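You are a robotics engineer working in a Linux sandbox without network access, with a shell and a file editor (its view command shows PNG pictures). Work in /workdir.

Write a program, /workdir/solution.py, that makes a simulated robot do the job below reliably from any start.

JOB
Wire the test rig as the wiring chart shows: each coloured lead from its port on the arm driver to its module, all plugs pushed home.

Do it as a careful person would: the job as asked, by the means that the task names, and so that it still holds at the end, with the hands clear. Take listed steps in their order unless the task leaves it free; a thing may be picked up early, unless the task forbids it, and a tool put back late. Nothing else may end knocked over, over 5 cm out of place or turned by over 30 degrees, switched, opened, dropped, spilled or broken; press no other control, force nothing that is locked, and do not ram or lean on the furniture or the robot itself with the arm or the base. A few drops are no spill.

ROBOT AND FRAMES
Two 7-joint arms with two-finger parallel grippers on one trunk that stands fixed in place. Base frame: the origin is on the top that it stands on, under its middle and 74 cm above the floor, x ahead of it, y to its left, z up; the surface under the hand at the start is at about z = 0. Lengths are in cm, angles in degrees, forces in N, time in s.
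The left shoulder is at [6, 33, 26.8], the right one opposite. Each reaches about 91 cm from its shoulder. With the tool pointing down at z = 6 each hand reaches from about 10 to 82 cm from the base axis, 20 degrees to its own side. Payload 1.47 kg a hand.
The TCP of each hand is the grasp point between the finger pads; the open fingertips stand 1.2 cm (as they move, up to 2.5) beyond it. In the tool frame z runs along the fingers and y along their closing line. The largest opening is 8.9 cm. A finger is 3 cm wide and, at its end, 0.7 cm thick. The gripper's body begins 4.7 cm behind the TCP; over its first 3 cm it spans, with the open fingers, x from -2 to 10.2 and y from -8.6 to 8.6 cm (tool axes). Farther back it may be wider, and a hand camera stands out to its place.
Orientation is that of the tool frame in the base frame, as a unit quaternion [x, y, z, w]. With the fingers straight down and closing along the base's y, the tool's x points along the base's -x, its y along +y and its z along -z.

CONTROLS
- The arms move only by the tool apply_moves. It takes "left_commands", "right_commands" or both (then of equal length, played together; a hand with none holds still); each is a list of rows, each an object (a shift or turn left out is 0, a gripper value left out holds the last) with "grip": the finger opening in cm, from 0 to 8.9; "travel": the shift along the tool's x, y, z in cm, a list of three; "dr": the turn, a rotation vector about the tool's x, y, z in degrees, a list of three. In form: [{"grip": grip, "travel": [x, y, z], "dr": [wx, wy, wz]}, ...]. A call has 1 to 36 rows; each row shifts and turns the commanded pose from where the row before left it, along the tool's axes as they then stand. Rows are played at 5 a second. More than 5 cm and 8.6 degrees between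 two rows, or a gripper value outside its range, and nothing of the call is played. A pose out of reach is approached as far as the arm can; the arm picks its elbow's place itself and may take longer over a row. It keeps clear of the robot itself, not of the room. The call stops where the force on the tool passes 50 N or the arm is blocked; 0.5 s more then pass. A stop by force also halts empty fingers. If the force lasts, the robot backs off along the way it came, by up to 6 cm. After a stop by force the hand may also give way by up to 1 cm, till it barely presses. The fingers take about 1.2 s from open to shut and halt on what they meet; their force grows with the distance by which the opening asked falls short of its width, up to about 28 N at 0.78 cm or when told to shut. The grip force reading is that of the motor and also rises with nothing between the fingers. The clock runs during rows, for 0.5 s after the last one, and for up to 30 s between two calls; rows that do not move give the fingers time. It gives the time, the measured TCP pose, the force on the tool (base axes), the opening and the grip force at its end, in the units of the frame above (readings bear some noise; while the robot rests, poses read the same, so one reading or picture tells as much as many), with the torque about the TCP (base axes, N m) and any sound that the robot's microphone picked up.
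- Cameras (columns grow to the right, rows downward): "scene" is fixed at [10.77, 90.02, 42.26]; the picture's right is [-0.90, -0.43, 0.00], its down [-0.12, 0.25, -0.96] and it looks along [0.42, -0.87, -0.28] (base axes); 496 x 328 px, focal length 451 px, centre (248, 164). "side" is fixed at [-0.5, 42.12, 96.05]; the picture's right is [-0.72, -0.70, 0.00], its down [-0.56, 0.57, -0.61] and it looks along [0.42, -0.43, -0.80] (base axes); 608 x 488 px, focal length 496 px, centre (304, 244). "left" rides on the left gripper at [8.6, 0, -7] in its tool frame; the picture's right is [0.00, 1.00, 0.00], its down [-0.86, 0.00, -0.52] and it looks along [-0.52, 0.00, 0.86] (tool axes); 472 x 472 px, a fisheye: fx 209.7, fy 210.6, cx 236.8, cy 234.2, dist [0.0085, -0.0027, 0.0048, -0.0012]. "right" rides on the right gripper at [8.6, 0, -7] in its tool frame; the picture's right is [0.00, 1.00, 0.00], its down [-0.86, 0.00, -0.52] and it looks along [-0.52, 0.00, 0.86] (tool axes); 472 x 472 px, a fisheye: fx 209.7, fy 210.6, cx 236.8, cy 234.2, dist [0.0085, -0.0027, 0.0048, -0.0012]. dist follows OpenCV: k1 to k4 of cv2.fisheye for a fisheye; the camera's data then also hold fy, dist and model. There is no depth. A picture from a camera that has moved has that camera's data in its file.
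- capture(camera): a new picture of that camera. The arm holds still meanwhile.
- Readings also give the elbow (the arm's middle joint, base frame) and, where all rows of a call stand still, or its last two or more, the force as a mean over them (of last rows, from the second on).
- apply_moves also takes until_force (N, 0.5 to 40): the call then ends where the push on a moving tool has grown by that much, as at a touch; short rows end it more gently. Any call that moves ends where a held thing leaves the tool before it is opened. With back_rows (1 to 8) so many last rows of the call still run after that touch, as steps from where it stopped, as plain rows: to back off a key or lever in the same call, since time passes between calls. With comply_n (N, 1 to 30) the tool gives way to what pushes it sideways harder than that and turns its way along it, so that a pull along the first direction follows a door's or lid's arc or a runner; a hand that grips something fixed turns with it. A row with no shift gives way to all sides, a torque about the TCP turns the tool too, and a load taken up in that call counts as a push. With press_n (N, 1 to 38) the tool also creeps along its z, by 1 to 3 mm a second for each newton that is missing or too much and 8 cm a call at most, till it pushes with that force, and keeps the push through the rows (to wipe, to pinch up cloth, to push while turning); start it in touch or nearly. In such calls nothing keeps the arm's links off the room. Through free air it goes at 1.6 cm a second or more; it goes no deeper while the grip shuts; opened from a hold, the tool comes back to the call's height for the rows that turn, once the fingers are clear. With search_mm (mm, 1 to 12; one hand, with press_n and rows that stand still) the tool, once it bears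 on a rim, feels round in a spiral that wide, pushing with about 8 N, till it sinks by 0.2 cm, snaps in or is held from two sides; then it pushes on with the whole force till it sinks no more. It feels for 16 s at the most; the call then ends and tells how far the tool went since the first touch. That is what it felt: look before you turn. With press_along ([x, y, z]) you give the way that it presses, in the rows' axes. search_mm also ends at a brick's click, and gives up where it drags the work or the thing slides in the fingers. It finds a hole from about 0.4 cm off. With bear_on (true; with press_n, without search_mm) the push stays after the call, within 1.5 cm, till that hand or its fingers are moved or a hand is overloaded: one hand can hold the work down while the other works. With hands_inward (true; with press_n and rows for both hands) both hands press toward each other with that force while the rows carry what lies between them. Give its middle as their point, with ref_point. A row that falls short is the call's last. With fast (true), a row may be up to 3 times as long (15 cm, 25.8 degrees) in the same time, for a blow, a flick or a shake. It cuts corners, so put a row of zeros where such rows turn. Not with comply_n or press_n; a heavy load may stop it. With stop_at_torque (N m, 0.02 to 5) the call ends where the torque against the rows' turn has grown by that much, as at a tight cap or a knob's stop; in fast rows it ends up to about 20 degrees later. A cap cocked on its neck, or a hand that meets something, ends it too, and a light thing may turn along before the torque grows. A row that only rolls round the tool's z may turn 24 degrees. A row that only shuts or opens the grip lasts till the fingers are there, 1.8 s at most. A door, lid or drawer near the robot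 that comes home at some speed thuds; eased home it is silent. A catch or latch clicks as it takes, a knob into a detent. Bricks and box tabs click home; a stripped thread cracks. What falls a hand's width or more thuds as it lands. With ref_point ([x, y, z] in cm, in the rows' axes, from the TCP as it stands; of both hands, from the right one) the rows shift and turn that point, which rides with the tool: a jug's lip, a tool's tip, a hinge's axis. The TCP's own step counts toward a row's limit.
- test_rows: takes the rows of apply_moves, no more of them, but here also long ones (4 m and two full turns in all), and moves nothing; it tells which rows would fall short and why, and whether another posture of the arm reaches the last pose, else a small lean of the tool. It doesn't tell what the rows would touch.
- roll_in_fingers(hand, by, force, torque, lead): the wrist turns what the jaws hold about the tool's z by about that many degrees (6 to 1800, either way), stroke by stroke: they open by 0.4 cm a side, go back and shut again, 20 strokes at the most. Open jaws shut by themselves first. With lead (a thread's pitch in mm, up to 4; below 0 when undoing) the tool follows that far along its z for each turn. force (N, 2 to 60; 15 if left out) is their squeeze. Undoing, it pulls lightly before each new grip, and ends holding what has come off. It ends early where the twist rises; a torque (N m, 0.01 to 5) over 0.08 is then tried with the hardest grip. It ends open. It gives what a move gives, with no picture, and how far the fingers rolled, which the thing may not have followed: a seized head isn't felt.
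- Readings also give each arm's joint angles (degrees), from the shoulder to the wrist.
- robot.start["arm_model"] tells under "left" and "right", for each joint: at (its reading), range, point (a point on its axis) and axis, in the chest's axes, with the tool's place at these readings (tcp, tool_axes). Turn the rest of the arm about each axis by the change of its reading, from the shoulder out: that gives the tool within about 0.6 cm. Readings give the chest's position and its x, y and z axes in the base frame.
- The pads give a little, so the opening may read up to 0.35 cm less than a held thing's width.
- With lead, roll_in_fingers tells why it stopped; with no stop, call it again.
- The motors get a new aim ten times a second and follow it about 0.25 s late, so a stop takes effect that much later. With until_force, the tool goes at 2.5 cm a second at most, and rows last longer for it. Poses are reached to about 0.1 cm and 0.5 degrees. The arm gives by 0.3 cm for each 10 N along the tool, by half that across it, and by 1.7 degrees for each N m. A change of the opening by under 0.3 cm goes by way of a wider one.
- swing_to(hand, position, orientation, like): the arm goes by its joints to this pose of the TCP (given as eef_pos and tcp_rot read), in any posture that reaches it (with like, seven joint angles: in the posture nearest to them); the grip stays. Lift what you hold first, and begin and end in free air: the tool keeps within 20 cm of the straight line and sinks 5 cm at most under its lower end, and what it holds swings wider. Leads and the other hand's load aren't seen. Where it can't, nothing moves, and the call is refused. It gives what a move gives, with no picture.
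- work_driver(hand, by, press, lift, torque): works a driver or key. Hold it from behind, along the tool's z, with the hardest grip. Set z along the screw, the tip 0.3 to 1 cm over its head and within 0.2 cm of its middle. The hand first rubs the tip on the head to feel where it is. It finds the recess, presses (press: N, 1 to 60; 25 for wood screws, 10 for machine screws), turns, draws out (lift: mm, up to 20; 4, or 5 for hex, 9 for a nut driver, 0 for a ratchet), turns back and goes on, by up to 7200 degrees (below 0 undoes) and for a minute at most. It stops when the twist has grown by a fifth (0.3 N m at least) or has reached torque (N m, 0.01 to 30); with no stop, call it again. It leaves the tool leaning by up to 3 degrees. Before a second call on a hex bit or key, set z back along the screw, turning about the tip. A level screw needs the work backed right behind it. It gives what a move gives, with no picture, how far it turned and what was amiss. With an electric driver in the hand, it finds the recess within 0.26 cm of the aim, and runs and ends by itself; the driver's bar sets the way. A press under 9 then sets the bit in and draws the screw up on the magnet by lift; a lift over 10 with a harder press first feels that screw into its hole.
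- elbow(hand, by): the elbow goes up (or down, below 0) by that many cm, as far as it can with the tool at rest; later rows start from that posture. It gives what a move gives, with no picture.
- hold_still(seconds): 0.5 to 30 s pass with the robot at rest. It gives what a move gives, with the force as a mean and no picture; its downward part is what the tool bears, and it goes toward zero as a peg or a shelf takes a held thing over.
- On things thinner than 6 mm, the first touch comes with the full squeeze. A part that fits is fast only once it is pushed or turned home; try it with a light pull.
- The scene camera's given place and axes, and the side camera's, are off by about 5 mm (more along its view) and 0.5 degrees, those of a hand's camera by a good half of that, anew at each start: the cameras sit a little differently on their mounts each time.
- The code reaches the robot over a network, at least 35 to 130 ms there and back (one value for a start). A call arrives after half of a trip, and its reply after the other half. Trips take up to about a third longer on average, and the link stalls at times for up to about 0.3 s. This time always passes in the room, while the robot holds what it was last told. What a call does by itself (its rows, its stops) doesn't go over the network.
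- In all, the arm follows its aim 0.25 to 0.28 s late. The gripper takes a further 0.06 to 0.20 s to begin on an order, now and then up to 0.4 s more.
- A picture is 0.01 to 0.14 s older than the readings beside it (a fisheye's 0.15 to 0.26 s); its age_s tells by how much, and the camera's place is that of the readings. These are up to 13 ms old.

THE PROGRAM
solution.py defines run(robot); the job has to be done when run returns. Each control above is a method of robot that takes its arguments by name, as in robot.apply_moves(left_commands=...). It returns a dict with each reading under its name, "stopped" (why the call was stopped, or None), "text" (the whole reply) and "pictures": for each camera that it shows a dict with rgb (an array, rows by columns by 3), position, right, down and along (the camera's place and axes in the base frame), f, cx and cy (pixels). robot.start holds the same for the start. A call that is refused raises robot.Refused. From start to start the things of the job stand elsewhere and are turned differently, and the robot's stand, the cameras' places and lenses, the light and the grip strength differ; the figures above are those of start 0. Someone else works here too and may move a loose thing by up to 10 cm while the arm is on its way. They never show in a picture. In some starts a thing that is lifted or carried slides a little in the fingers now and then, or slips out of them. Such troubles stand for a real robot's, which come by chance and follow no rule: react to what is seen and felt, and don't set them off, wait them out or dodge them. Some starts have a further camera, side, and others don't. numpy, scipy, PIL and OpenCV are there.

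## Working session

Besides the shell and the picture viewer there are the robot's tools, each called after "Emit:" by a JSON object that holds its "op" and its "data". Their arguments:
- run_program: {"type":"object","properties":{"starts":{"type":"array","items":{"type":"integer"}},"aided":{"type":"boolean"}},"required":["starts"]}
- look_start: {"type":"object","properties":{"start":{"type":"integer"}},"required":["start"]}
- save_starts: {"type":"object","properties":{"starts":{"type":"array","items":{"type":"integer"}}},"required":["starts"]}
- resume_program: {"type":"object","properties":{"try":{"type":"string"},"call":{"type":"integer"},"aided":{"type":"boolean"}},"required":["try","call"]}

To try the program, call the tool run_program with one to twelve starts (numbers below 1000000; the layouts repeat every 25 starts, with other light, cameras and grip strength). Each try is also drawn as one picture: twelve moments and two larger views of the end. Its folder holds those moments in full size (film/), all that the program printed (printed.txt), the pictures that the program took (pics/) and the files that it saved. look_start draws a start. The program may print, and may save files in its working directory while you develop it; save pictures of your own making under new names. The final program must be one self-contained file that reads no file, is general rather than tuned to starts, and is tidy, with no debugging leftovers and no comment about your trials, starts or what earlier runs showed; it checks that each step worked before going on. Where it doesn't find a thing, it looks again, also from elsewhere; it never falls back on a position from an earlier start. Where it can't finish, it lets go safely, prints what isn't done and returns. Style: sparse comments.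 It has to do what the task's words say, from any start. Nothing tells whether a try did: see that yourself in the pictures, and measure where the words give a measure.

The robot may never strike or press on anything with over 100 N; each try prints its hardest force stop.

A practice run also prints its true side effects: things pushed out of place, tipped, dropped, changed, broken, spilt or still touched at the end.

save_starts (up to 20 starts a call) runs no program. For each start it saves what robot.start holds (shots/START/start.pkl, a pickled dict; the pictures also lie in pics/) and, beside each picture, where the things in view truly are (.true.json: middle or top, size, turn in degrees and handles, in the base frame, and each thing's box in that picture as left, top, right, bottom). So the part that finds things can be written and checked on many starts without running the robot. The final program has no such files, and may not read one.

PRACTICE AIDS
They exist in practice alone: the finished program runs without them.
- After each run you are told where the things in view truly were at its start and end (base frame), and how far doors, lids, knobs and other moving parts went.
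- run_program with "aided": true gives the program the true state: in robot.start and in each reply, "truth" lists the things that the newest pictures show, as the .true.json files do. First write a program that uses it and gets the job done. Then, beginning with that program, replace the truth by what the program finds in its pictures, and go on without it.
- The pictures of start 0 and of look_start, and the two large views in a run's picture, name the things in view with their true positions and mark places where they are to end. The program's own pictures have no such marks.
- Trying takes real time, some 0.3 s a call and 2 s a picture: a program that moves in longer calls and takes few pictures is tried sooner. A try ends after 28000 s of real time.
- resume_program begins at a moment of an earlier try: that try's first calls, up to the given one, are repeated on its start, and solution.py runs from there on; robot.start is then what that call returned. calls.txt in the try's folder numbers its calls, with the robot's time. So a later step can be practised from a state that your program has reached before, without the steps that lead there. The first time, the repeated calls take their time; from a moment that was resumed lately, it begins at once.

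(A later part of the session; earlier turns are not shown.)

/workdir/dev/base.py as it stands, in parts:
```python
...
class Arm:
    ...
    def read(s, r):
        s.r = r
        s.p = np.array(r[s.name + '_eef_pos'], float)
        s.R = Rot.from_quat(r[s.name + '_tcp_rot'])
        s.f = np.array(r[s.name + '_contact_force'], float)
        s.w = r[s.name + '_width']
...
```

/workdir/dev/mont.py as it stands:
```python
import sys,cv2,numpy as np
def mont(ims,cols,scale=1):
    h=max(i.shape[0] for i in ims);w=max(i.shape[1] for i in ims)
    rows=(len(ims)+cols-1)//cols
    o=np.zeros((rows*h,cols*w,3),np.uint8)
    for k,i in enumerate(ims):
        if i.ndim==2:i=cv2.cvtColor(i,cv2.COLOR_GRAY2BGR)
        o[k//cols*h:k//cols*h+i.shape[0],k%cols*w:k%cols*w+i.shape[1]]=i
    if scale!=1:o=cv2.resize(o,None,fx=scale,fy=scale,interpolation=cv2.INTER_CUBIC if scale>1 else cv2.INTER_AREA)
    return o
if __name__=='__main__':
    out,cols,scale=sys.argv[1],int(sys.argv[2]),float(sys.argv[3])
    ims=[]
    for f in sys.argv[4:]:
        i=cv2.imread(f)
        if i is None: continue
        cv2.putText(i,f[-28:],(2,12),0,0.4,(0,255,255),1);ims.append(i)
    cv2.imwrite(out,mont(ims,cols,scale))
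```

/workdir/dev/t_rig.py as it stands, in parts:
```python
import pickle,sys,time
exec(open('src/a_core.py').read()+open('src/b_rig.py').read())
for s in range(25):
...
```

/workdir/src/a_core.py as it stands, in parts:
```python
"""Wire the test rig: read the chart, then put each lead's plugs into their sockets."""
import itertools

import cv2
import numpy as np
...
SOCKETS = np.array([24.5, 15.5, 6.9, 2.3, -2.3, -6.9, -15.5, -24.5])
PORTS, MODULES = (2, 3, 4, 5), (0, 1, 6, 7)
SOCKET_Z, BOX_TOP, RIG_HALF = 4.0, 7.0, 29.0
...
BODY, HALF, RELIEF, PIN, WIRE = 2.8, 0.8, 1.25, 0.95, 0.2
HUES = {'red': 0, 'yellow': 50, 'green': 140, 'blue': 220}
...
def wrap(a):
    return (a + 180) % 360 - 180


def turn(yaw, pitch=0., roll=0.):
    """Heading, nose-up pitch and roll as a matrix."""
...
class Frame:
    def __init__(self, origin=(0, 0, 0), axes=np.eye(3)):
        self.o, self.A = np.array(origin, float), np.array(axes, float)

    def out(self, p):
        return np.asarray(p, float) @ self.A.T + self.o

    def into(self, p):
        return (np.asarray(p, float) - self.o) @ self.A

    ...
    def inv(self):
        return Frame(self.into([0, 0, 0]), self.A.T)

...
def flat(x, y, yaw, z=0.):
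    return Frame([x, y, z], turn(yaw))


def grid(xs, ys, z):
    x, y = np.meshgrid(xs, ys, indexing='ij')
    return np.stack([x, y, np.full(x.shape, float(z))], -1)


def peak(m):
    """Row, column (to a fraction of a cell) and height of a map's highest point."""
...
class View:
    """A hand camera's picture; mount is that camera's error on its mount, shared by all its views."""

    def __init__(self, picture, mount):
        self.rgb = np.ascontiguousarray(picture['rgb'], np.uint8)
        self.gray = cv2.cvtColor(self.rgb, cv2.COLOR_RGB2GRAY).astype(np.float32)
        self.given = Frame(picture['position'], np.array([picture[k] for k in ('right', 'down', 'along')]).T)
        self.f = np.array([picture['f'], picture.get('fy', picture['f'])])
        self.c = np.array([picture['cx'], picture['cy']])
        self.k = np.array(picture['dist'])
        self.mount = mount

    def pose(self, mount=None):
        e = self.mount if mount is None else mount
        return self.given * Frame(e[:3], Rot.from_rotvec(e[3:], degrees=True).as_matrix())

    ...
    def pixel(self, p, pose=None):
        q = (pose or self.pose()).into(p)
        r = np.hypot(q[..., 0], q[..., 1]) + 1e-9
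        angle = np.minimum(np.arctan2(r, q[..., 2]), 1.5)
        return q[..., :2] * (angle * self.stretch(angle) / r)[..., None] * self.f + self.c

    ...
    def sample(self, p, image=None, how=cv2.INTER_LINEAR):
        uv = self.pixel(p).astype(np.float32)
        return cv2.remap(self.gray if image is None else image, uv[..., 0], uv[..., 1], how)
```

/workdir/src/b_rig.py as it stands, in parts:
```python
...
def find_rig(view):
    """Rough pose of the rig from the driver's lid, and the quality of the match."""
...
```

```bash
cd /workdir; cat >> src/b_rig.py <<'E'


def socket_at(s, out=0.):
    return np.array([-out, SOCKETS[s], SOCKET_Z])


def face_patch(view, rig, middle, wide, high, res):
    """The rig's face around a point as seen from straight ahead."""
    u, v = np.meshgrid(np.arange(-wide, wide + res / 2, res), np.arange(-high, high + res / 2, res))
    return view.sample(rig.out(middle + np.stack([0 * u, -u, -v], -1)), how=cv2.INTER_CUBIC)


def spot_socket(view, rig, s, reach):
    """Pixel of an empty socket near where it should be: a bright rim on the driver, a dark dot on a module."""
    res = 0.04
    eye = rig.into(view.pose().o) - socket_at(s)
    if abs(eye[1]) > -1.1 * eye[0] or not view.shows(rig.out(socket_at(s))):
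        return None
    r = np.hypot(*np.meshgrid(*[np.arange(-0.64, 0.65, res)] * 2))
    pattern = np.exp(-((r - 0.36) / 0.09) ** 2) if s in PORTS else 1 / (1 + np.exp((0.31 - r) / 0.04))
    patch = face_patch(view, rig, socket_at(s), reach + 0.64, reach + 0.64, res)
    scores = cv2.matchTemplate(patch, pattern.astype(np.float32), cv2.TM_CCOEFF_NORMED)
    i, j, score = peak(scores)
    off = (np.array([j, i]) - (len(scores) - 1) / 2) * res
    if score < (0.6 if s in PORTS else 0.82) or abs(off).max() > reach - res:
        return None
    return view.pixel(rig.out(socket_at(s) - [0, *off]))


def adjust(rig, views, mounts, reach):
    """Fit the rig's pose and the cameras' mount errors (in place) to the sockets seen."""
    seen = []
    for view in views:
        spots = {s: uv for s in range(len(SOCKETS)) if (uv := spot_socket(view, rig, s, reach)) is not None}
        if spots:
            k = [m is view.mount for m in mounts].index(True)
            seen.append((view, k, np.array([socket_at(s) for s in spots]), np.array(list(spots.values()))))
    if not seen:
        return rig, [0] * len(mounts)

    def misses(x):
        frame = flat(*x[:4])
        return [v.pixel(frame.out(p), v.pose(x[4 + 6 * k:10 + 6 * k])) - uv for v, k, p, uv in seen]

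    def residual(x):
        return np.concatenate([m.ravel() for m in misses(x)] + [[x[3] * 4], x[4:] * 0.5])

    x = np.concatenate([[*rig.o[:2], rig.yaw, rig.o[2]], *mounts])
    for scale in (2, 0.3):
        x = least_squares(residual, x, loss='cauchy', f_scale=scale).x
    good = [0] * len(mounts)
    for (_, k, _, _), m in zip(seen, misses(x)):
        good[k] += int((np.hypot(*m.T) < 0.7).sum())
    for k, mount in enumerate(mounts):
        mount[:] = x[4 + 6 * k:10 + 6 * k]
    return flat(*x[:4]), good
E
python3 - <<'E'
s=open('src/a_core.py').read()
s=s.replace("""    def __init__(self, picture, mount):
""","""    def __init__(self, picture, mount, opening=8.9):
""").replace("""        self.mount = mount
""","""        self.mount, self.opening = mount, opening
""")
s=s.replace("import itertools\n","import itertools\nfrom functools import cached_property\n")
s+='''
    @cached_property
    def clear(self):
        """Pixels inside the lens's circle that the hand's own parts don't hide."""
        h, w = self.gray.shape
        mask = cv2.circle(np.zeros((h, w), np.uint8), (w // 2, h // 2), w // 2 - 5, 1, -1)
        camera = Frame([-8.6, 0, 7], [[0, 0.856, 0.517], [1, 0, 0], [0, 0.517, -0.856]])
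        gap, tip = self.opening / 2 - 0.4, 1.7 if self.opening > 8 else 2.9
        parts = [((-1.9, 1.9), (gap, gap + 1.6), (-tip, 3)), ((-1.9, 1.9), (gap, gap + 2.6), (2.2 - tip, 3)),
                 ((-2.3, 2.3), (gap, gap + 4), (3.6 - tip, 4.5)), ((-2.3, 2.3), (0, 9), (5 - tip, 5)),
                 ((-2.5, 2.5), (0, 9), (3.9, 9))]
        for part, side in itertools.product(parts, (1, -1)):
            corners = np.array(list(itertools.product(*[np.linspace(*p, 4) for p in part]))) * [1, side, 1]
            cv2.fillConvexPoly(mask, cv2.convexHull(self.pixel(corners, camera).round().astype(np.int32)), 0)
        mask[int(self.pixel([-2.5, 0, 3.9], camera)[1]):] = 0
        return mask

    def shows(self, p):
        u, v = np.moveaxis(np.clip(self.pixel(p).round().astype(int), 0, len(self.clear) - 1), -1, 0)
        return self.clear[v, u] > 0

    @cached_property
    def colours(self):
        """For each lead's colour, the share of each pixel that it covers."""
        rgb = self.rgb.astype(np.float32)
        lit = rgb[(self.clear > 0) & (self.gray > np.median(self.gray[self.clear > 0]))]
        white = np.median(lit, 0)
        rgb = rgb / white
        hue, saturation, _ = cv2.split(cv2.cvtColor(rgb, cv2.COLOR_RGB2HSV))
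        chroma = rgb.max(-1) - rgb.min(-1)
        shares = {}
        for name, wanted in HUES.items():
            alike = abs(wrap(hue - wanted)) < (12 if name == 'yellow' else 25)
            core = (alike & (saturation > 0.42) & (chroma > 0.1)).astype(np.uint8)
            near = cv2.dilate(core, np.ones((3, 3), np.uint8)) * (abs(wrap(hue - wanted)) < 45)
            level = cv2.dilate(chroma * core, np.ones((5, 5), np.uint8))
            shares[name] = (near * np.clip((chroma / np.maximum(level, 0.1) - 0.5) * 2 + 0.5, 0, 1)).astype(np.float32)
        return shares
'''
open('src/a_core.py','w').write(s)
E
cat > dev/lib.py <<'E'
import glob,pickle,sys,time,json
sys.path.insert(0,'dev')
exec(''.join(open(f).read() for f in sorted(glob.glob('src/[a-y]_*.py'))))
from mont import mont
np.set_printoptions(precision=3,suppress=True,linewidth=160)
def tint(v):
    o=np.zeros(v.rgb.shape,np.float32)
    for n,c in zip(HUES,[(0,0,255),(0,255,255),(0,255,0),(255,100,0)]): o+=v.colours[n][...,None]*c
    o[v.clear==0]=o[v.clear==0]*0.5+v.rgb[v.clear==0][...,::-1]*0.3+40
    return np.clip(o,0,255).astype(np.uint8)
E
cat > /tmp/t.py <<'E'
exec(open('dev/lib.py').read())
P=pickle.load(open('runs/005_start0/pics.pkl','rb'))
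m=np.zeros(6)
V=[View(p,m,8.9 if i<12 else 0 if i<16 else 3.5 if i==16 else 1.6) for i,p in enumerate(P)]
rig=flat(42.9,6.5,0.5)
for reach in (1.4,0.6,0.3):
    t=time.time();rig,g=adjust(rig,V[:12],[m],reach);print(rig.o,rig.yaw,m,g,time.time()-t)
ims=[tint(V[i]) for i in (2,10,16,17)]
for s in (2,5,7,9):
    st=pickle.load(open(f'shots/{s}/start.pkl','rb'));ims.append(tint(View(st['pictures']['right'],np.zeros(6))))
cv2.imwrite('v/a.png',mont(ims,4))
E
python3 /tmp/t.py
```

```text
[42.55   7.037 -0.008] 0.033275914718664104 [ 0.195 -0.238 -0.058 -0.066  0.273  0.295] [42] 0.4594895839691162
[42.55   7.037 -0.009] 0.033564126493013505 [ 0.195 -0.238 -0.059 -0.064  0.276  0.294] [42] 0.30181407928466797
[42.551  7.039 -0.006] 0.03228657999003549 [ 0.195 -0.234 -0.061 -0.063  0.279  0.296] [42] 0.24904251098632812
```

View /workdir/v/a.png

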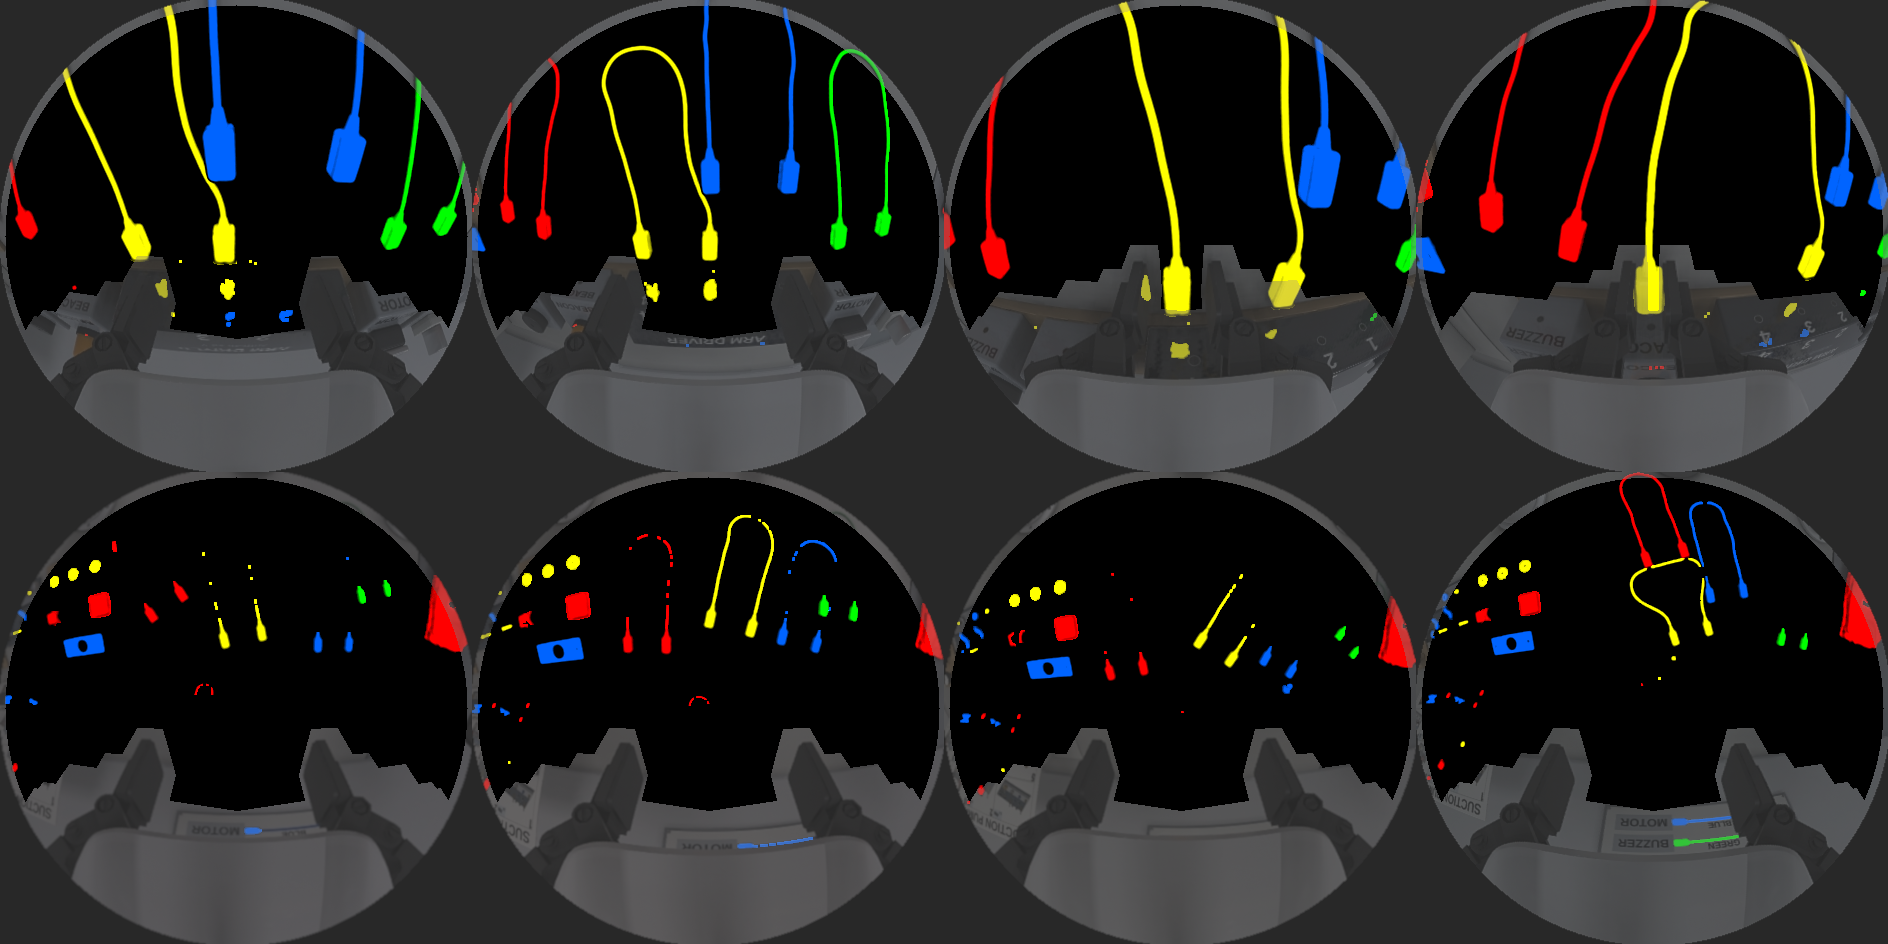

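```bash
cd /workdir; python3 - <<'E'
s=open('src/a_core.py').read()
s=s.replace("(saturation > 0.42) & (chroma > 0.1)","(saturation > 0.28) & (chroma > 0.13)")
open('src/a_core.py','w').write(s)
E
cat > /tmp/t.py <<'E'
exec(open('dev/lib.py').read())
P=pickle.load(open('runs/005_start0/pics.pkl','rb'))
m=np.array([ 0.195,-0.234,-0.061,-0.063,0.279,0.296])
V=[View(p,m,8.9 if i<12 else 0) for i,p in enumerate(P[:16])]
def shape(L,H,r,rl,r0,r1,H2):
    s=np.array([d for d in itertools.product((-1,0,1),repeat=3) if any(d)],float);s/=np.linalg.norm(s,axis=1)[:,None]
    body=np.array([np.array([-L/2,0,0])+np.array(c)*[L/2-r,H-r,H2-r]+r*d for c in itertools.product((-1,1),repeat=3) for d in s if (d*c>=0).all()])
    a=np.linspace(0,2*np.pi,12,endpoint=False)
    ring=lambda x,q:np.c_[np.full(12,x),q*np.cos(a),q*np.sin(a)]
    return [body,np.r_[ring(-L,r0),ring(-L-rl,r1)],np.r_[ring(-L-rl,0.2),ring(-L-rl-1,0.2)]]
def dist(uv,pts):
    h=uv[cv2.convexHull(uv.astype(np.float32),returnPoints=False)[:,0]]
    e=np.roll(h,-1,0)-h;n=np.c_[e[:,1],-e[:,0]]/np.maximum(np.hypot(*e.T),1e-9)[:,None]
    return (pts@n.T-(h*n).sum(1)).max(1)
T=[('yellow',39.4,6.4,-1),('yellow',39.3,-.8,-1),('red',36.9,-14.1,-21),('red',34.3,-20.8,-21),('green',36.6,28.3,14),('green',38.3,21.3,14),('blue',31.9,13.6,2)]
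x0=[2.8,0.8,0.15,1.25,0.4,0.28,0.8,0.0]
W=[]
for k,(c,x,y,yaw) in enumerate(T):
    F=flat(x,y,yaw,0.8)*flat(1.55,0,0);x0+=[*F.o[:2],yaw]
    for v in V:
        S=shape(*x0[:7]);pts=F.out(np.concatenate(S))
        if not v.shows(pts).all() or np.linalg.norm(v.pose().o-F.o)>24: continue
        uv=v.pixel(pts);lo=uv.min(0).astype(int)-4;hi=uv.max(0).astype(int)+5
        px=grid(np.arange(lo[0],hi[0]),np.arange(lo[1],hi[1]),0)[...,:2].reshape(-1,2)
        d=np.min([dist(v.pixel(F.out(s)),px) for s in S[:2]],0);px=px[abs(d)<3]
        px=px[(px<472).all(1)&(px>=0).all(1)]
        W.append((k,v,px,v.colours[c][px[:,1].astype(int),px[:,0].astype(int)]))
print(len(W))
def f(x):
    S=shape(*x[:7]);o=[]
    for k,v,px,obs in W:
        F=flat(*x[8+3*k:11+3*k],x[6])
        d=np.min([dist(v.pixel(F.out(s)),px) for s in S],0)
        o.append(np.clip(0.5-(d-x[7])/1.3,0,1)-obs)
    return np.concatenate(o)
r=least_squares(f,x0,loss='soft_l1',f_scale=0.3,diff_step=None,max_nfev=25)
print(r.x[:8],r.fun.std())
for k,t in enumerate(T):
    F=flat(*r.x[8+3*k:11+3*k]);print(t,F.into([t[1],t[2],0]),F.yaw)
E
time python3 /tmp/t.py
```

```text
44
[ 2.953  0.789  0.29   1.087  0.495  0.257  0.81  -0.186] 0.10824568038775068
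('yellow', 39.4, 6.4, -1) [-1.613 -0.008  0.   ] -0.8285499885577478
('yellow', 39.3, -0.8, -1) [-1.609 -0.02   0.   ] -0.7342923306449131
('red', 36.9, -14.1, -21) [-1.545 -0.044  0.   ] -20.838046524534366
('red', 34.3, -20.8, -21) [-1.592 -0.017  0.   ] -21.10744596697515
('green', 36.6, 28.3, 14) [-1.588  0.03   0.   ] 13.906387900164273
('green', 38.3, 21.3, 14) [-1.638  0.014  0.   ] 14.243200783201969
('blue', 31.9, 13.6, 2) [-1.603 -0.068  0.   ] 1.5015042467387092
real	1m5.757s
user	1m10.370s
sys	0m0.416s
```

```bash
cd /workdir; sed -i 's/^BODY, HALF, RELIEF, PIN, WIRE = .*/BODY, HALF, RELIEF, PIN, WIRE = 3.0, 0.8, 1.1, 0.9, 0.2/' src/a_core.py
cat > src/c_plug.py <<'E'


def plug_parts():
    """Corner points of the plug's convex parts: body, strain relief, start of the wire."""
    r = 0.29
    rounds = [np.array(d) / np.linalg.norm(d) for d in itertools.product((0, 1), repeat=3) if any(d)]
    body = [c * ([BODY / 2 - r, HALF - r, HALF - r] + r * d) - [BODY / 2, 0, 0]
            for c in np.array(list(itertools.product((-1, 1), repeat=3))) for d in rounds]
    a = np.linspace(0, 2 * np.pi, 10, endpoint=False)

    def ring(x, radius):
        return np.c_[np.full(len(a), x), radius * np.cos(a), radius * np.sin(a)]
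    end = -BODY - RELIEF
    return [np.array(body), np.r_[ring(-BODY, 0.49), ring(end, 0.26)], np.r_[ring(end, WIRE), ring(end - 0.8, WIRE)]]


PARTS = plug_parts()


def outline_distance(view, pose, plug, pixels, parts=PARTS):
    """How far pixels lie outside the plug's silhouette (below 0 inside)."""
    best = np.inf
    for part in parts:
        uv = view.pixel(plug.out(part), pose)
        hull = uv[cv2.convexHull(uv.astype(np.float32), returnPoints=False)[:, 0]]
        edge = np.roll(hull, -1, 0) - hull
        normal = np.c_[edge[:, 1], -edge[:, 0]] / np.maximum(np.hypot(*edge.T), 1e-9)[:, None]
        best = np.minimum(best, (normal @ pixels.T - (hull * normal).sum(1)[:, None]).max(0))
    return best


def plug_window(view, colour, plug, margin, held):
    """Usable pixels on and around the plug, with their share of its colour."""
    uv = view.pixel(plug.out(np.concatenate(PARTS[:2])))
    lo, hi = np.maximum(uv.min(0) - margin, 0).astype(int), np.minimum(uv.max(0) + margin + 1, len(view.gray)).astype(int)
    pixels = grid(np.arange(lo[0], hi[0]), np.arange(lo[1], hi[1]), 0)[..., :2].reshape(-1, 2)
    u, v = pixels.astype(int).T
    usable = outline_distance(view, view.pose(), plug, pixels, PARTS[:2]) < margin
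    usable &= sum(view.colours[c][v, u] for c in HUES if c != colour) < 0.3
    if not held:
        usable &= view.clear[v, u] > 0
    return pixels[usable], view.colours[colour][v, u][usable]


def fit_plug(views, colour, guess, spread, margins=(6, 3), held=False):
    """Fit the plug's silhouette, starting at guess.

    spread: how far x, y, z, yaw, pitch and roll may be expected to differ from it (0: fixed).
    Gives the pose and the overlap of model and picture (0 to 1) in each view that shows the plug.
    """
    spread = np.array(spread, float)
    free, x, windows = spread > 0, np.zeros(6), []

    def place(step):
        x[free] = step * spread[free]
        return guess * flat(-BODY / 2, 0, 0) * Frame(x[:3], turn(*x[3:])) * flat(BODY / 2, 0, 0)

    def drawn(step, soft):
        plug = place(step)
        return [np.clip(0.5 - (outline_distance(v, pose, plug, px) + 0.18) / soft, 0, 1) for v, pose, px, _ in windows]

    step = np.zeros(free.sum())
    for margin in margins:
        plug = place(step)
        windows = [(v, v.pose(), *plug_window(v, colour, plug, margin, held)) for v in views
                   if held or v.shows(plug.out(PARTS[0])).mean() > 0.9]
        windows = [w for w in windows if len(w[2]) > 30]
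        if not windows:
            return plug, []
        seen = np.concatenate([w[3] for w in windows])
        if free.any():
            step = least_squares(lambda s: np.r_[np.concatenate(drawn(s - 10, margin / 2.2)) - seen, (s - 10) * 0.5], step + 10,
                                 loss='soft_l1', f_scale=0.3, diff_step=1e-3, max_nfev=12, ftol=1e-3).x - 10
    overlap = [np.minimum(m, w[3]).sum() / max(np.maximum(m, w[3]).sum(), 1) for m, w in zip(drawn(step, 1.3), windows)]
    return place(step), overlap


class Plug:
    def __init__(self, colour, pose, quality):
        self.colour, self.pose, self.quality = colour, pose, quality
        self.socket = None


class Bench:
    """What lies before the rig, carved out of several views; all in the rig's frame."""
    RES = 0.25
    XS, YS, ZS = np.arange(-36, 0, RES), np.arange(-42, 42.1, RES), np.r_[0.2, np.arange(0.5, 7, 0.3)]

    def __init__(self, views, rig):
        self.views, self.rig = views, rig
        self.filled = {c: np.zeros((len(self.XS), len(self.YS), len(self.ZS)), bool) for c in HUES}
        labels = [self.label(v) for v in views]
        for k, z in enumerate(self.ZS):
            level = rig.out(grid(self.XS, self.YS, z))
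            seen = np.array([v.sample(level, image, cv2.INTER_NEAREST) for v, image in zip(views, labels)])
            solid = (seen != 1).all(0)
            for n, c in enumerate(HUES):
                votes = (seen == n + 2).sum(0)
                self.filled[c][..., k] = solid & (votes >= 2) & (2 * votes >= (seen > 0).sum(0))
        self.points = {c: self.where(*np.nonzero(m)) for c, m in self.filled.items()}
        self.plugs = [p for c in HUES for p in self.find_plugs(c)]

    @staticmethod
    def label(view):
        """0 where hidden, 1 on the background, from 2 on the leads' colours."""
        shares = np.array([cv2.GaussianBlur(view.colours[c], (3, 3), 0.7) for c in HUES])
        return (np.where(shares.sum(0) > 0.25, shares.argmax(0) + 2, 1) * view.clear).astype(np.uint8)

    def where(self, i, j, k):
        return np.c_[self.XS[i], self.YS[j], self.ZS[k]]

    def find_plugs(self, colour):
        found = []
        for s in range(len(SOCKETS)):
            home = Frame(socket_at(s))
            near = home.into(self.points[colour])
            if (abs(near - [-BODY / 2, 0, 0]) < [BODY / 2, HALF, HALF]).all(1).sum() > 200:
                pose, overlap = fit_plug(self.views, colour, self.rig * home, (0.5, 0, 0, 0, 0, 0))
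                if overlap and np.median(overlap) > 0.7:
                    found.append(Plug(colour, self.rig.inv() * pose, np.median(overlap)))
                    found[-1].socket = s
        solid = np.pad(self.filled[colour], 1)
        thick = ndi.distance_transform_edt(solid, (self.RES, self.RES, 0.3))[1:-1, 1:-1, 1:-1]
        blobs, count = ndi.label(thick > 0.55, np.ones((3, 3, 3)))
        for n in range(1, count + 1):
            core = self.where(*np.nonzero(blobs == n))
            for _ in range(3):
                for plug in found:
                    core = core[~(abs(plug.pose.into(core) - [-2, 0, 0]) < [2.6, 1.2, 1.8]).all(1)]
                if not 12 < len(core) < 1500:
                    break
                plug = self.fit_loose(colour, core)
                if plug is None:
                    break
                found.append(plug)
        return sorted(found, key=lambda p: (p.socket is None, -p.quality))[:2]

    def fit_loose(self, colour, core):
        end = core[np.argmax(np.linalg.norm(core - core.mean(0), axis=1))]
        if np.linalg.norm(end - core.mean(0)) > 2.2:
            core = core[np.linalg.norm(core - end, axis=1) < 2.6]
        middle = core.mean(0)
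        along = np.linalg.svd((core - middle)[:, :2], full_matrices=False)[2][0]
        yaw = np.degrees(np.arctan2(along[1], along[0]))
        best = None
        for turns in ((0, 180), (60, 120, 240, 300)):
            for by in turns:
                guess = self.rig * flat(*middle[:2], yaw + by, max(HALF, middle[2] - 0.3)) * flat(BODY / 2, 0, 0)
                pose, overlap = fit_plug(self.views, colour, guess, (0.5, 0.5, 0.15, 15, 3, 3))
                if len(overlap) > 1 and (best is None or np.median(overlap) > best.quality):
                    best = Plug(colour, self.rig.inv() * pose, np.median(overlap))
            if best and best.quality > 0.8:
                break
        return best if best and best.quality > 0.65 else None
E
cat > src/e_hand.py <<'E'


FLIP = np.diag([-1., 1., -1.])
TIPS = 2.47  # how far the nearly shut fingertips stand beyond the TCP


class Hand:
    """One arm. Its pose is x, y, z, yaw, pitch, with the fingers straight down and the camera behind at 0, 0."""

    def __init__(self, robot, name):
        self.robot, self.name = robot, name
        self.side = 1 if name == 'left' else -1
        self.mount = np.zeros(6)
        self.yaw = 0.
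        self.sounds = ''
        self.read(robot.start)

    def read(self, reply):
        axes = Rot.from_quat(reply[self.name + '_tcp_rot']).as_matrix() @ FLIP
        self.frame = Frame(reply[self.name + '_eef_pos'], axes)
        self.yaw += wrap(self.frame.yaw - self.yaw)
        self.force = np.array(reply.get(self.name + '_mean force', reply[self.name + '_contact_force']))
        self.width = reply[self.name + '_width']
        self.sounds += ''.join(line for line in reply['text'].splitlines() if line.startswith('heard'))
        self.stopped = reply['stopped']

    @property
    def pose(self):
        return np.array([*self.frame.o, self.yaw, self.frame.pitch])

    def rows(self, poses, step=4.5):
        """Rows that lead from the measured pose through poses, each with the yaw that it ends at."""
        rows, last, frame = [], self.pose, self.frame
        for pose in map(np.array, poses):
            change = pose - last
            n = int(np.ceil(max(np.linalg.norm(change[:3]) / step, np.hypot(*change[3:]) / 7, 1e-6)))
            for k in range(1, n + 1):
                p = last + change * k / n
                to = Frame(p[:3], turn(*p[3:]))
                d = frame.inv() * to
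                rows.append({'travel': (FLIP @ d.o).tolist(),
                             'dr': (FLIP @ Rot.from_matrix(d.A).as_rotvec(degrees=True)).tolist()})
                frame = to
            last = pose
        return rows

    def play(self, rows, **options):
        for i in range(0, len(rows), 18):
            self.read(self.robot.apply_moves(**{self.name + '_commands': rows[i:i + 18]}, **options))
            if self.stopped:
                return False
        return True

    def move(self, *poses, step=4.5, grip=None, **options):
        rows = self.rows(poses, step)
        if grip is not None:
            rows[0]['grip'] = grip
        return self.play(rows, **options)

    def settle(self, pose, within=0.04):
        for _ in range(3):
            miss = np.array(pose) - self.pose
            if np.linalg.norm(miss[:3]) < within and abs(miss[3:]).max() < 0.6 or not self.move(pose):
                break

    def grip(self, opening):
        self.play([{'grip': opening}])

    def rest(self, seconds=0.5):
        self.read(self.robot.hold_still(seconds=seconds))

    def look(self):
        self.rest()
        return View(self.robot.capture(camera=self.name)['pictures'][self.name], self.mount, self.width)
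E
cat > dev/exp1.py <<'E'

LOG=[]
_look=Hand.look
def look(self):
    self.rest()
    r=self.robot.capture(camera=self.name)
    LOG.append(dict(pic=r['pictures'][self.name],hand=self.name,width=self.width,pose=self.pose,frame=(self.frame.o,self.frame.A),tag=TAG[0],truth=r.get('truth')))
    return View(r['pictures'][self.name],self.mount,self.width)
Hand.look=look
TAG=['']
import pickle,time
np.set_printoptions(precision=2,suppress=True,linewidth=160)
def run(robot):
    H={n:Hand(robot,n) for n in('left','right')}
    L,R=H.values()
    rig=None
    def park(h): h.move([*h.pose[:2],max(h.pose[2],25),h.yaw,0],[28,h.side*50,30,0,0],grip=8.9)
    def at(x,y,z,yaw=0,pitch=0): return [*rig.out([x,y,z]),rig.yaw+yaw,pitch]
    park(R)
    L.move([38,12,27,0,0]);TAG[0]='rough';rig,sc=find_rig(L.look());print(rig.o,rig.yaw,sc)
    V=[];TAG[0]='cal'
    for h in (L,R):
        for p in [(-6,20,9,0,15),(-7,8,10,30,0),(-7,-4,10,-30,0),(-6,-20,9,0,15)]:
            q=at(p[0],p[1]*h.side,p[2],p[3]*h.side,p[4])
            h.move(q);V.append(h.look())
        if h is L: park(L);R.move(at(-8,-20,22))
    for reach in (1.4,0.6,0.3):
        rig,g=adjust(rig,V,[L.mount,R.mount],reach)
    print('rig',rig.o,rig.yaw,g,L.mount,R.mount)
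    print(robot.test_rows(right_commands=R.rows([at(-10,0,10,170)])[:30]))
    park(R)
    cur=[L]
    def use(h):
        if cur[0] is not h: park(cur[0]);cur[0]=h
        return h
    def survey():
        h=cur[0];TAG[0]='survey';t=time.time()
        h.move([*h.pose[:2],max(h.pose[2],16),h.yaw,0],grip=8.9)
        vs=[]
        for p in [(-1,20,16,0,-15),(-14,9,16,0,-15),(-1,-3,16,0,-15),(-12,-20,16,0,-15)]:
            h.move(at(*p));vs.append(h.look())
        t1=time.time();b=Bench(vs,rig);print('survey',t1-t,time.time()-t1)
        for p in b.plugs: print('   ',p.colour,p.socket,p.pose.o,'%.0f %.0f q%.2f'%(p.pose.yaw,p.pose.pitch,p.quality))
        return b
    def job(b,colour,inner,s):
        ps=[p for p in b.plugs if p.colour==colour and p.socket is None]
        if not ps: return
        p=sorted(ps,key=lambda p:p.pose.o[1]*inner)[-1]
        P=rig*p.pose
        h=use(L if (P.o[1]>0 and P.yaw>-45) or P.yaw>45 else R)
        g=P.out([-1.95,0,0]);TAG[0]='pre'
        h.move([*h.pose[:2],max(h.pose[2],16),h.yaw,0],[*g[:2],14,P.yaw,0],[*g[:2],8,P.yaw,0],grip=3.2)
        v=h.look()
        P,ov=fit_plug([v],colour,P,(0.3,0.3,0,5,0,0));print('pre',colour,P.o,P.yaw,ov)
        g=P.out([-1.95,0,0])
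        h.move([*g[:2],4.5,P.yaw,0]);h.settle([*g[:2],4.5,P.yaw,0],0.08)
        h.move([*g[:2],TIPS+0.5,P.yaw,0],step=0.5,until_force=5);print('down',h.pose,h.stopped)
        h.grip(0);TAG[0]='held0';v=h.look()
        def inhand(v,G,sp):
            Q,ov=fit_plug([v],colour,h.frame*G,sp,held=True);G=h.frame.inv()*Q;print('  inhand',G.o,'%.1f %.1f'%(G.yaw,G.pitch),np.array(ov),h.width);return G
        G=Frame([1.95,0,P.o[2]-h.pose[2]])
        G=inhand(v,G,(0.3,0.1,0,0,0,0))
        def hp(out,dz=0):
            F=rig*Frame(socket_at(s,out)+[0,0,dz])*G.inv();return [*F.o,F.yaw,F.pitch]
        ok=h.move([*h.pose[:2],11,h.yaw,0],hp(5,5),hp(2.5),step=2.5);print('carry',ok,h.stopped,h.force)
        TAG[0]='held1';v=h.look()
        inhand(v,G,(0.3,0.1,0.3,0,5,0))
        G=inhand(v,G,(0.3,0.1,0,0,0,0))
        h.move(hp(1.3));h.settle(hp(1.3));print('aligned',h.pose-hp(1.3),h.force)
        h.sounds=''
        h.move(hp(-0.6),step=0.2,until_force=16);print('pushed',rig.into((h.frame*G).o)-socket_at(s),h.force,h.sounds,(h.stopped or '')[:60])
        TAG[0]='held2';v=h.look();inhand(v,G,(0.3,0.1,0.3,0,5,0))
        h.grip(2.6);print('open',h.pose-hp(0),h.force)
        h.move(h.pose+[-0.3,0,8,0,0])
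    try:
        for colour,inner,s in ORDER:
            job(survey(),colour,inner,s)
        survey()
    finally:
        pickle.dump(dict(log=LOG,rig=(rig.o,rig.A),mount={n:h.mount for n,h in H.items()}),open('log.pkl','wb'))
ORDER=[('blue',1,1),('blue',1,5),('yellow',1,2),('yellow',1,6),('red',1,3),('red',1,0),('green',-1,4),('green',1,7)]
E
cat src/[a-y]_*.py dev/exp1.py > solution.py; python3 -c "import solution"
```

```text
(no output)
```

Emit:
{"op": "run_program", "data": {"starts": [2,11], "aided": true}}

```text
start 2: the program ran to its end; ended at 571 s after 354 calls; force stops 1, the hardest at 50 N; side effects: none; picture: runs/006_start2/film.png
truly, at the start (base frame, cm): yellow lead middle [27.5, -4.1, 0.3]; yellow plug middle [38.1, 1.9, 0.8], turned -78.0 degrees; yellow plug middle [39.6, -5.1, 0.8], turned -78.0 degrees; red lead middle [21.7, -21.3, 0.3]; red plug middle [30.4, -13.0, 0.8], turned -61.0 degrees; red plug middle [33.9, -19.3, 0.8], turned -61.0 degrees; green lead middle [16.4, 20.9, 0.3]; green plug middle [25.7, 28.9, 0.8], turned -67.0 degrees; green plug middle [28.5, 22.2, 0.8], turned -67.0 degrees; blue lead middle [27.8, 16.1, 0.3]; blue plug middle [39.1, 20.7, 0.8], turned -85.0 degrees; blue plug middle [39.8, 13.6, 0.8], turned -85.0 degrees; folded red t-shirt middle [24.0, 53.8, 3.1], turned -89.0 degrees; rubber pad middle [30.0, -30.8, 1.4], turned -90.0 degrees; folded red t-shirt middle [24.3, 54.2, 1.0], turned -91.0 degrees
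truly, at the end (base frame, cm): yellow lead middle [28.7, -8.9, 0.9]; yellow plug middle [41.0, -8.5, 4.0], turned -90.0 degrees; yellow plug middle [38.8, -9.2, 0.8], turned -75.0 degrees; red lead middle [21.7, -21.3, 0.3]; red plug middle [30.4, -13.0, 0.8], turned -61.0 degrees; red plug middle [33.9, -19.3, 0.8], turned -61.0 degrees; green lead middle [24.8, -0.9, 0.8]; green plug middle [37.4, -11.7, 0.9], turned 59.0 degrees; green plug middle [29.4, 15.0, 1.2], turned 153.0 degrees; blue lead middle [29.0, 9.5, 1.2]; blue plug middle [41.0, 22.5, 4.0], turned -89.0 degrees; blue plug middle [30.9, -9.6, 1.0], turned -145.0 degrees; rubber pad middle [30.0, -30.8, 1.4], turned -90.0 degrees; thumb nut middle [21.7, -30.8, 1.5], turned -90.0 degrees; vacuum pump middle [30.0, -37.8, 3.8], turned -90.0 degrees; large parts board middle [29.5, -37.0, 1.0], turned -90.0 degrees
6] [ -6.75 -20.78  14.54]
survey 16.484100103378296 32.44185972213745
    red None [ -7.25 -25.54   0.97] 31 14 q0.92
    red None [ -7.25 -25.54   0.97] 31 14 q0.92
    yellow None [-21.2  -41.17   5.9 ] 116 48 q0.89
    yellow None [ -1.97 -15.65   0.67] 12 16 q0.87
    green None [-12.77  16.63   0.44] 42 -9 q0.84
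    green None [-13.19  14.54   1.46] 46 -11 q0.84
    blue None [-10.49 -17.45   0.31] -53 -5 q0.93
    blue None [-10.49 -17.45   0.31] -53 -5 q0.93
pre green [29.59 22.25  1.12] 33.20450758064237 [np.float64(0.8934036966373635)]
down [28.04 21.07  4.05 33.35 -0.19] stopped in row 3 (left hand): the force on the tool changed by as much as was asked; the commanded pose now lies on the row's line, as far along as the tool got
  inhand [ 1.29  0.95 -2.93] -0.0 0.0 [0.28] 0.02
carry True None [ 0.7 -0.2  0.2]
  inhand [ 17.36   2.91 -25.27] -0.0 -51.7 [0.] 0.02
  inhand [ 1.41  0.96 -2.93] -0.0 0.0 [0.] 0.02
aligned [-0.02 -0.    0.05 -0.05  0.11] [-0.1 -0.5  0.5]
pushed [-0.08 -0.05 -0.19] [-1.7  0.8  0.4]  stopped in row 10 (left hand): the force on the tool changed
  inhand [ 20.34   3.27 -27.27] -0.0 -48.9 [0.] 0.02
open [-0.08 -0.05 -0.19 -0.16 -0.11] [ 0.08 -0.23 -0.02]
survey 19.47813105583191 9.5701744556427
    red None [-10.87 -19.21   0.96] 30 4 q0.85
    yellow 6 [ -0.1 -15.5   4. ] 0 0 q0.85
    yellow None [ -2.46 -15.8    1.15] 18 5 q0.81
    green None [-15.53  22.52   0.71] 25 -1 q0.91
    green None [-12.51  15.52   0.84] 23 0 q0.90
    blue 1 [-0.02 15.5   4.  ] 0 0 q0.85
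    blue None [-10.85 -17.86   1.02] -56 0 q0.89
pre green [26.95 29.59  0.58] 25.157813305838545 []
down [25.11 28.63  2.93 25.41  0.22] None
  inhand [ 2.31  0.09 -2.35] -0.0 -0.0 [0.95] 1.61
carry True None [-2.  18.6 -1.4]
  inhand [ 2.46  0.1  -2.52] -0.0 0.3 [0.96] 1.61
  inhand [ 2.29  0.1  -2.35] -0.0 -0.0 [0.95] 1.61
aligned [-4.8   6.46  4.77  2.82  0.15] [-1.4 18.5 -0.7]
pushed [-5.09  5.05  4.28] [ 0.1  1.3 -0.4]  stopped in row 16 (left hand): the force on the tool changed
  inhand [ 2.68  0.12 -2.66] 0.0 2.2 [0.83] 1.61
open [-5.12  5.3   4.38  0.84  1.44] [-0.33  0.91 -0.62]
survey 16.6491641998291 11.249000072479248
    red None [-10.89 -19.26   0.9 ] 29 1 q0.88
    yellow 6 [ -0.11 -15.5    4.  ] 0 0 q0.85
    yellow None [ -2.41 -15.71   1.23] 17 5 q0.79
    green None [-12.49   9.24   1.42] 61 8 q0.91
    green None [ -3.85 -19.47   0.86] -31 -3 q0.83
    blue 1 [-0.02 15.5   4.  ] 0 0 q0.84
    blue None [-10.79 -17.85   1.04] -56 1 q0.89

start 11: the program ran to its end; ended at 424 s after 328 calls; force stops 6, the hardest at 67 N; side effects: none; picture: runs/006_start11/film.png
truly, at the start (base frame, cm): yellow lead middle [27.6, 0.7, 0.3]; yellow plug middle [38.5, 6.2, 0.8], turned -80.0 degrees; yellow plug middle [39.7, -0.9, 0.8], turned -80.0 degrees; red lead middle [27.3, -13.8, 0.3]; red plug middle [38.3, -8.4, 0.8], turned -81.0 degrees; red plug middle [39.3, -15.6, 0.8], turned -81.0 degrees; green lead middle [27.5, 24.3, 0.3]; green plug middle [38.9, 28.9, 0.8], turned -85.0 degrees; green plug middle [39.5, 21.7, 0.8], turned -85.0 degrees; blue lead middle [22.3, 15.7, 0.3]; blue plug middle [34.3, 18.0, 0.8], turned -96.0 degrees; blue plug middle [33.5, 10.9, 0.8], turned -96.0 degrees; folded red t-shirt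 middle [24.0, 53.8, 3.1], turned -89.0 degrees; rubber pad middle [30.0, -30.8, 1.4], turned -90.0 degrees; folded red t-shirt middle [24.3, 54.2, 1.0], turned -91.0 degrees; clamp plate middle [38.0, -37.0, 2.3], turned -90.0 degrees
truly, at the end (base frame, cm): yellow lead middle [29.2, 7.7, 1.1]; yellow plug middle [41.0, 13.9, 4.0], turned -90.0 degrees; yellow plug middle [39.9, -0.7, 0.8], turned -105.0 degrees; red lead middle [27.5, 15.8, 0.7]; red plug middle [40.0, 11.8, 0.9], turned 99.0 degrees; red plug middle [35.4, 28.6, 0.8], turned 135.0 degrees; green lead middle [29.4, -3.1, 0.8]; green plug middle [40.7, -12.6, 1.1], turned 55.0 degrees; green plug middle [40.0, 4.6, 0.8], turned 95.0 degrees; blue lead middle [29.8, 5.2, 1.1]; blue plug middle [40.1, 1.6, 0.8], turned -122.0 degrees; blue plug middle [40.4, 0.3, 3.9], turned -95.0 degrees; rubber pad middle [30.0, -30.8, 1.4], turned -90.0 degrees; thumb nut middle [21.7, -30.8, 1.5], turned -90.0 degrees; vacuum pump middle [30.0, -37.8, 3.8], turned -90.0 degrees; relay middle [30.0, -44.0, 2.4], turned -90.0 degrees
   -2.59] -0.0 -0.0 [0.94] 1.58
aligned [-0.08 -0.09 -0.01  0.42  0.11] [0.3 0.1 0.9]
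pushed [-1.37 -0.07  0.01] [-0.2  0.3 -0.6]  
  inhand [ 1.97 -0.01 -2.69] -0.0 -2.4 [0.95] 1.58
open [-1.37 -0.09  0.    0.42  0.11] [ 0.17 -0.13 -0.03]
survey 13.231567859649658 7.014693260192871
    red None [-1.13  5.25  0.9 ] -1 0 q0.92
    red None [-3.01 26.06  0.72] 41 -1 q0.87
    yellow 2 [-0.03  6.9   4.  ] -0 0 q0.90
    green None [-2.02 20.55  0.73] -2 -0 q0.92
    green None [-1.6  14.82  0.78] 5 0 q0.91
    blue 1 [-0.06 15.5   4.  ] -0 0 q0.89
    blue 5 [-0.62 -6.9   4.  ] -0 0 q0.80
pre green [41.04 21.76  0.74] 4.908698219655855 [np.float64(0.9696172877817028)]
down [39.09 21.55  2.93  5.04  0.25] None
  inhand [ 2.02 -0.07 -2.26] 0.0 -0.0 [0.89] 1.65
carry True None [-0.2  0.8  0. ]
  inhand [ 1.89 -0.01 -3.03] 0.0 -11.3 [0.85] 1.61
  inhand [ 1.69 -0.   -2.26] -0.0 0.0 [0.77] 1.61
aligned [ 0.01  0.09 -0.32  0.08 -0.23] [-22.1  -1.5  -6.7]
pushed [0.18 0.06 0.06] [ 0.  -0.1 -0.7]  stopped in row 10 (left hand): the force on the tool changed
  inhand [ 0.76 -0.04 -3.45] -0.0 -28.7 [0.94] 1.61
open [ 0.2   0.06  0.09  0.08 -0.57] [-0.1   0.18 -0.27]
survey 18.268486976623535 6.412566184997559
    red None [-5.99 22.78  0.75] 45 -1 q0.90
    red None [-0.99  4.9   1.06] 5 4 q0.88
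    yellow 2 [0.04 6.9  4.  ] -0 0 q0.92
    green None [-1.65 21.06  0.82] 34 0 q0.88
    blue 5 [-0.56 -6.9   4.  ] -0 0 q0.73
    blue None [-0.79 -3.59  2.17] -33 -11 q0.94
pre green [40.9  27.98  0.78] 33.359248366036496 [np.float64(0.9551474900927023)]
down [39.23 26.84  3.34 33.35  0.04] stopped in row 4 (left hand): the force on the tool changed by as much as was asked; the commanded pose now lies on the row's line, as far along as the tool got
  inhand [ 1.99 -0.05 -2.56] -0.0 -0.0 [0.96] 1.58
carry True None [-0.5  0.7 -0.3]
  inhand [ 2.05 -0.02 -2.65] -0.0 -0.8 [0.97] 1.58
  inhand [ 1.97 -0.02 -2.56] -0.0 0.0 [0.96] 1.58
aligned [-2.7   4.89  4.82  3.98  0.11] [0.1 0.5 0.1]
pushed [1.07 4.72 3.04] [0.3 0.  0.4]  
  inhand [ 2.07 -0.07 -2.65] -0.0 0.2 [0.97] 1.58
open [1.07 4.57 3.04 8.12 0.4 ] [ 0.15 -0.22  0.13]
survey 17.133915185928345 9.91090703010559
    red None [-6.04 22.75  0.79] 45 0 q0.89
    red None [-0.94  5.05  1.09] 10 5 q0.88
    yellow 2 [0.05 6.9  4.  ] -0 0 q0.93
    green None [-0.91 -2.24  0.82] 6 -2 q0.95
    green None [ -0.55 -20.38   1.44] -35 11 q0.90
    blue 5 [-0.54 -6.9   4.  ] -0 0 q0.72
    blue None [-1.04 -6.38  0.56] -34 -5 q0.84
```

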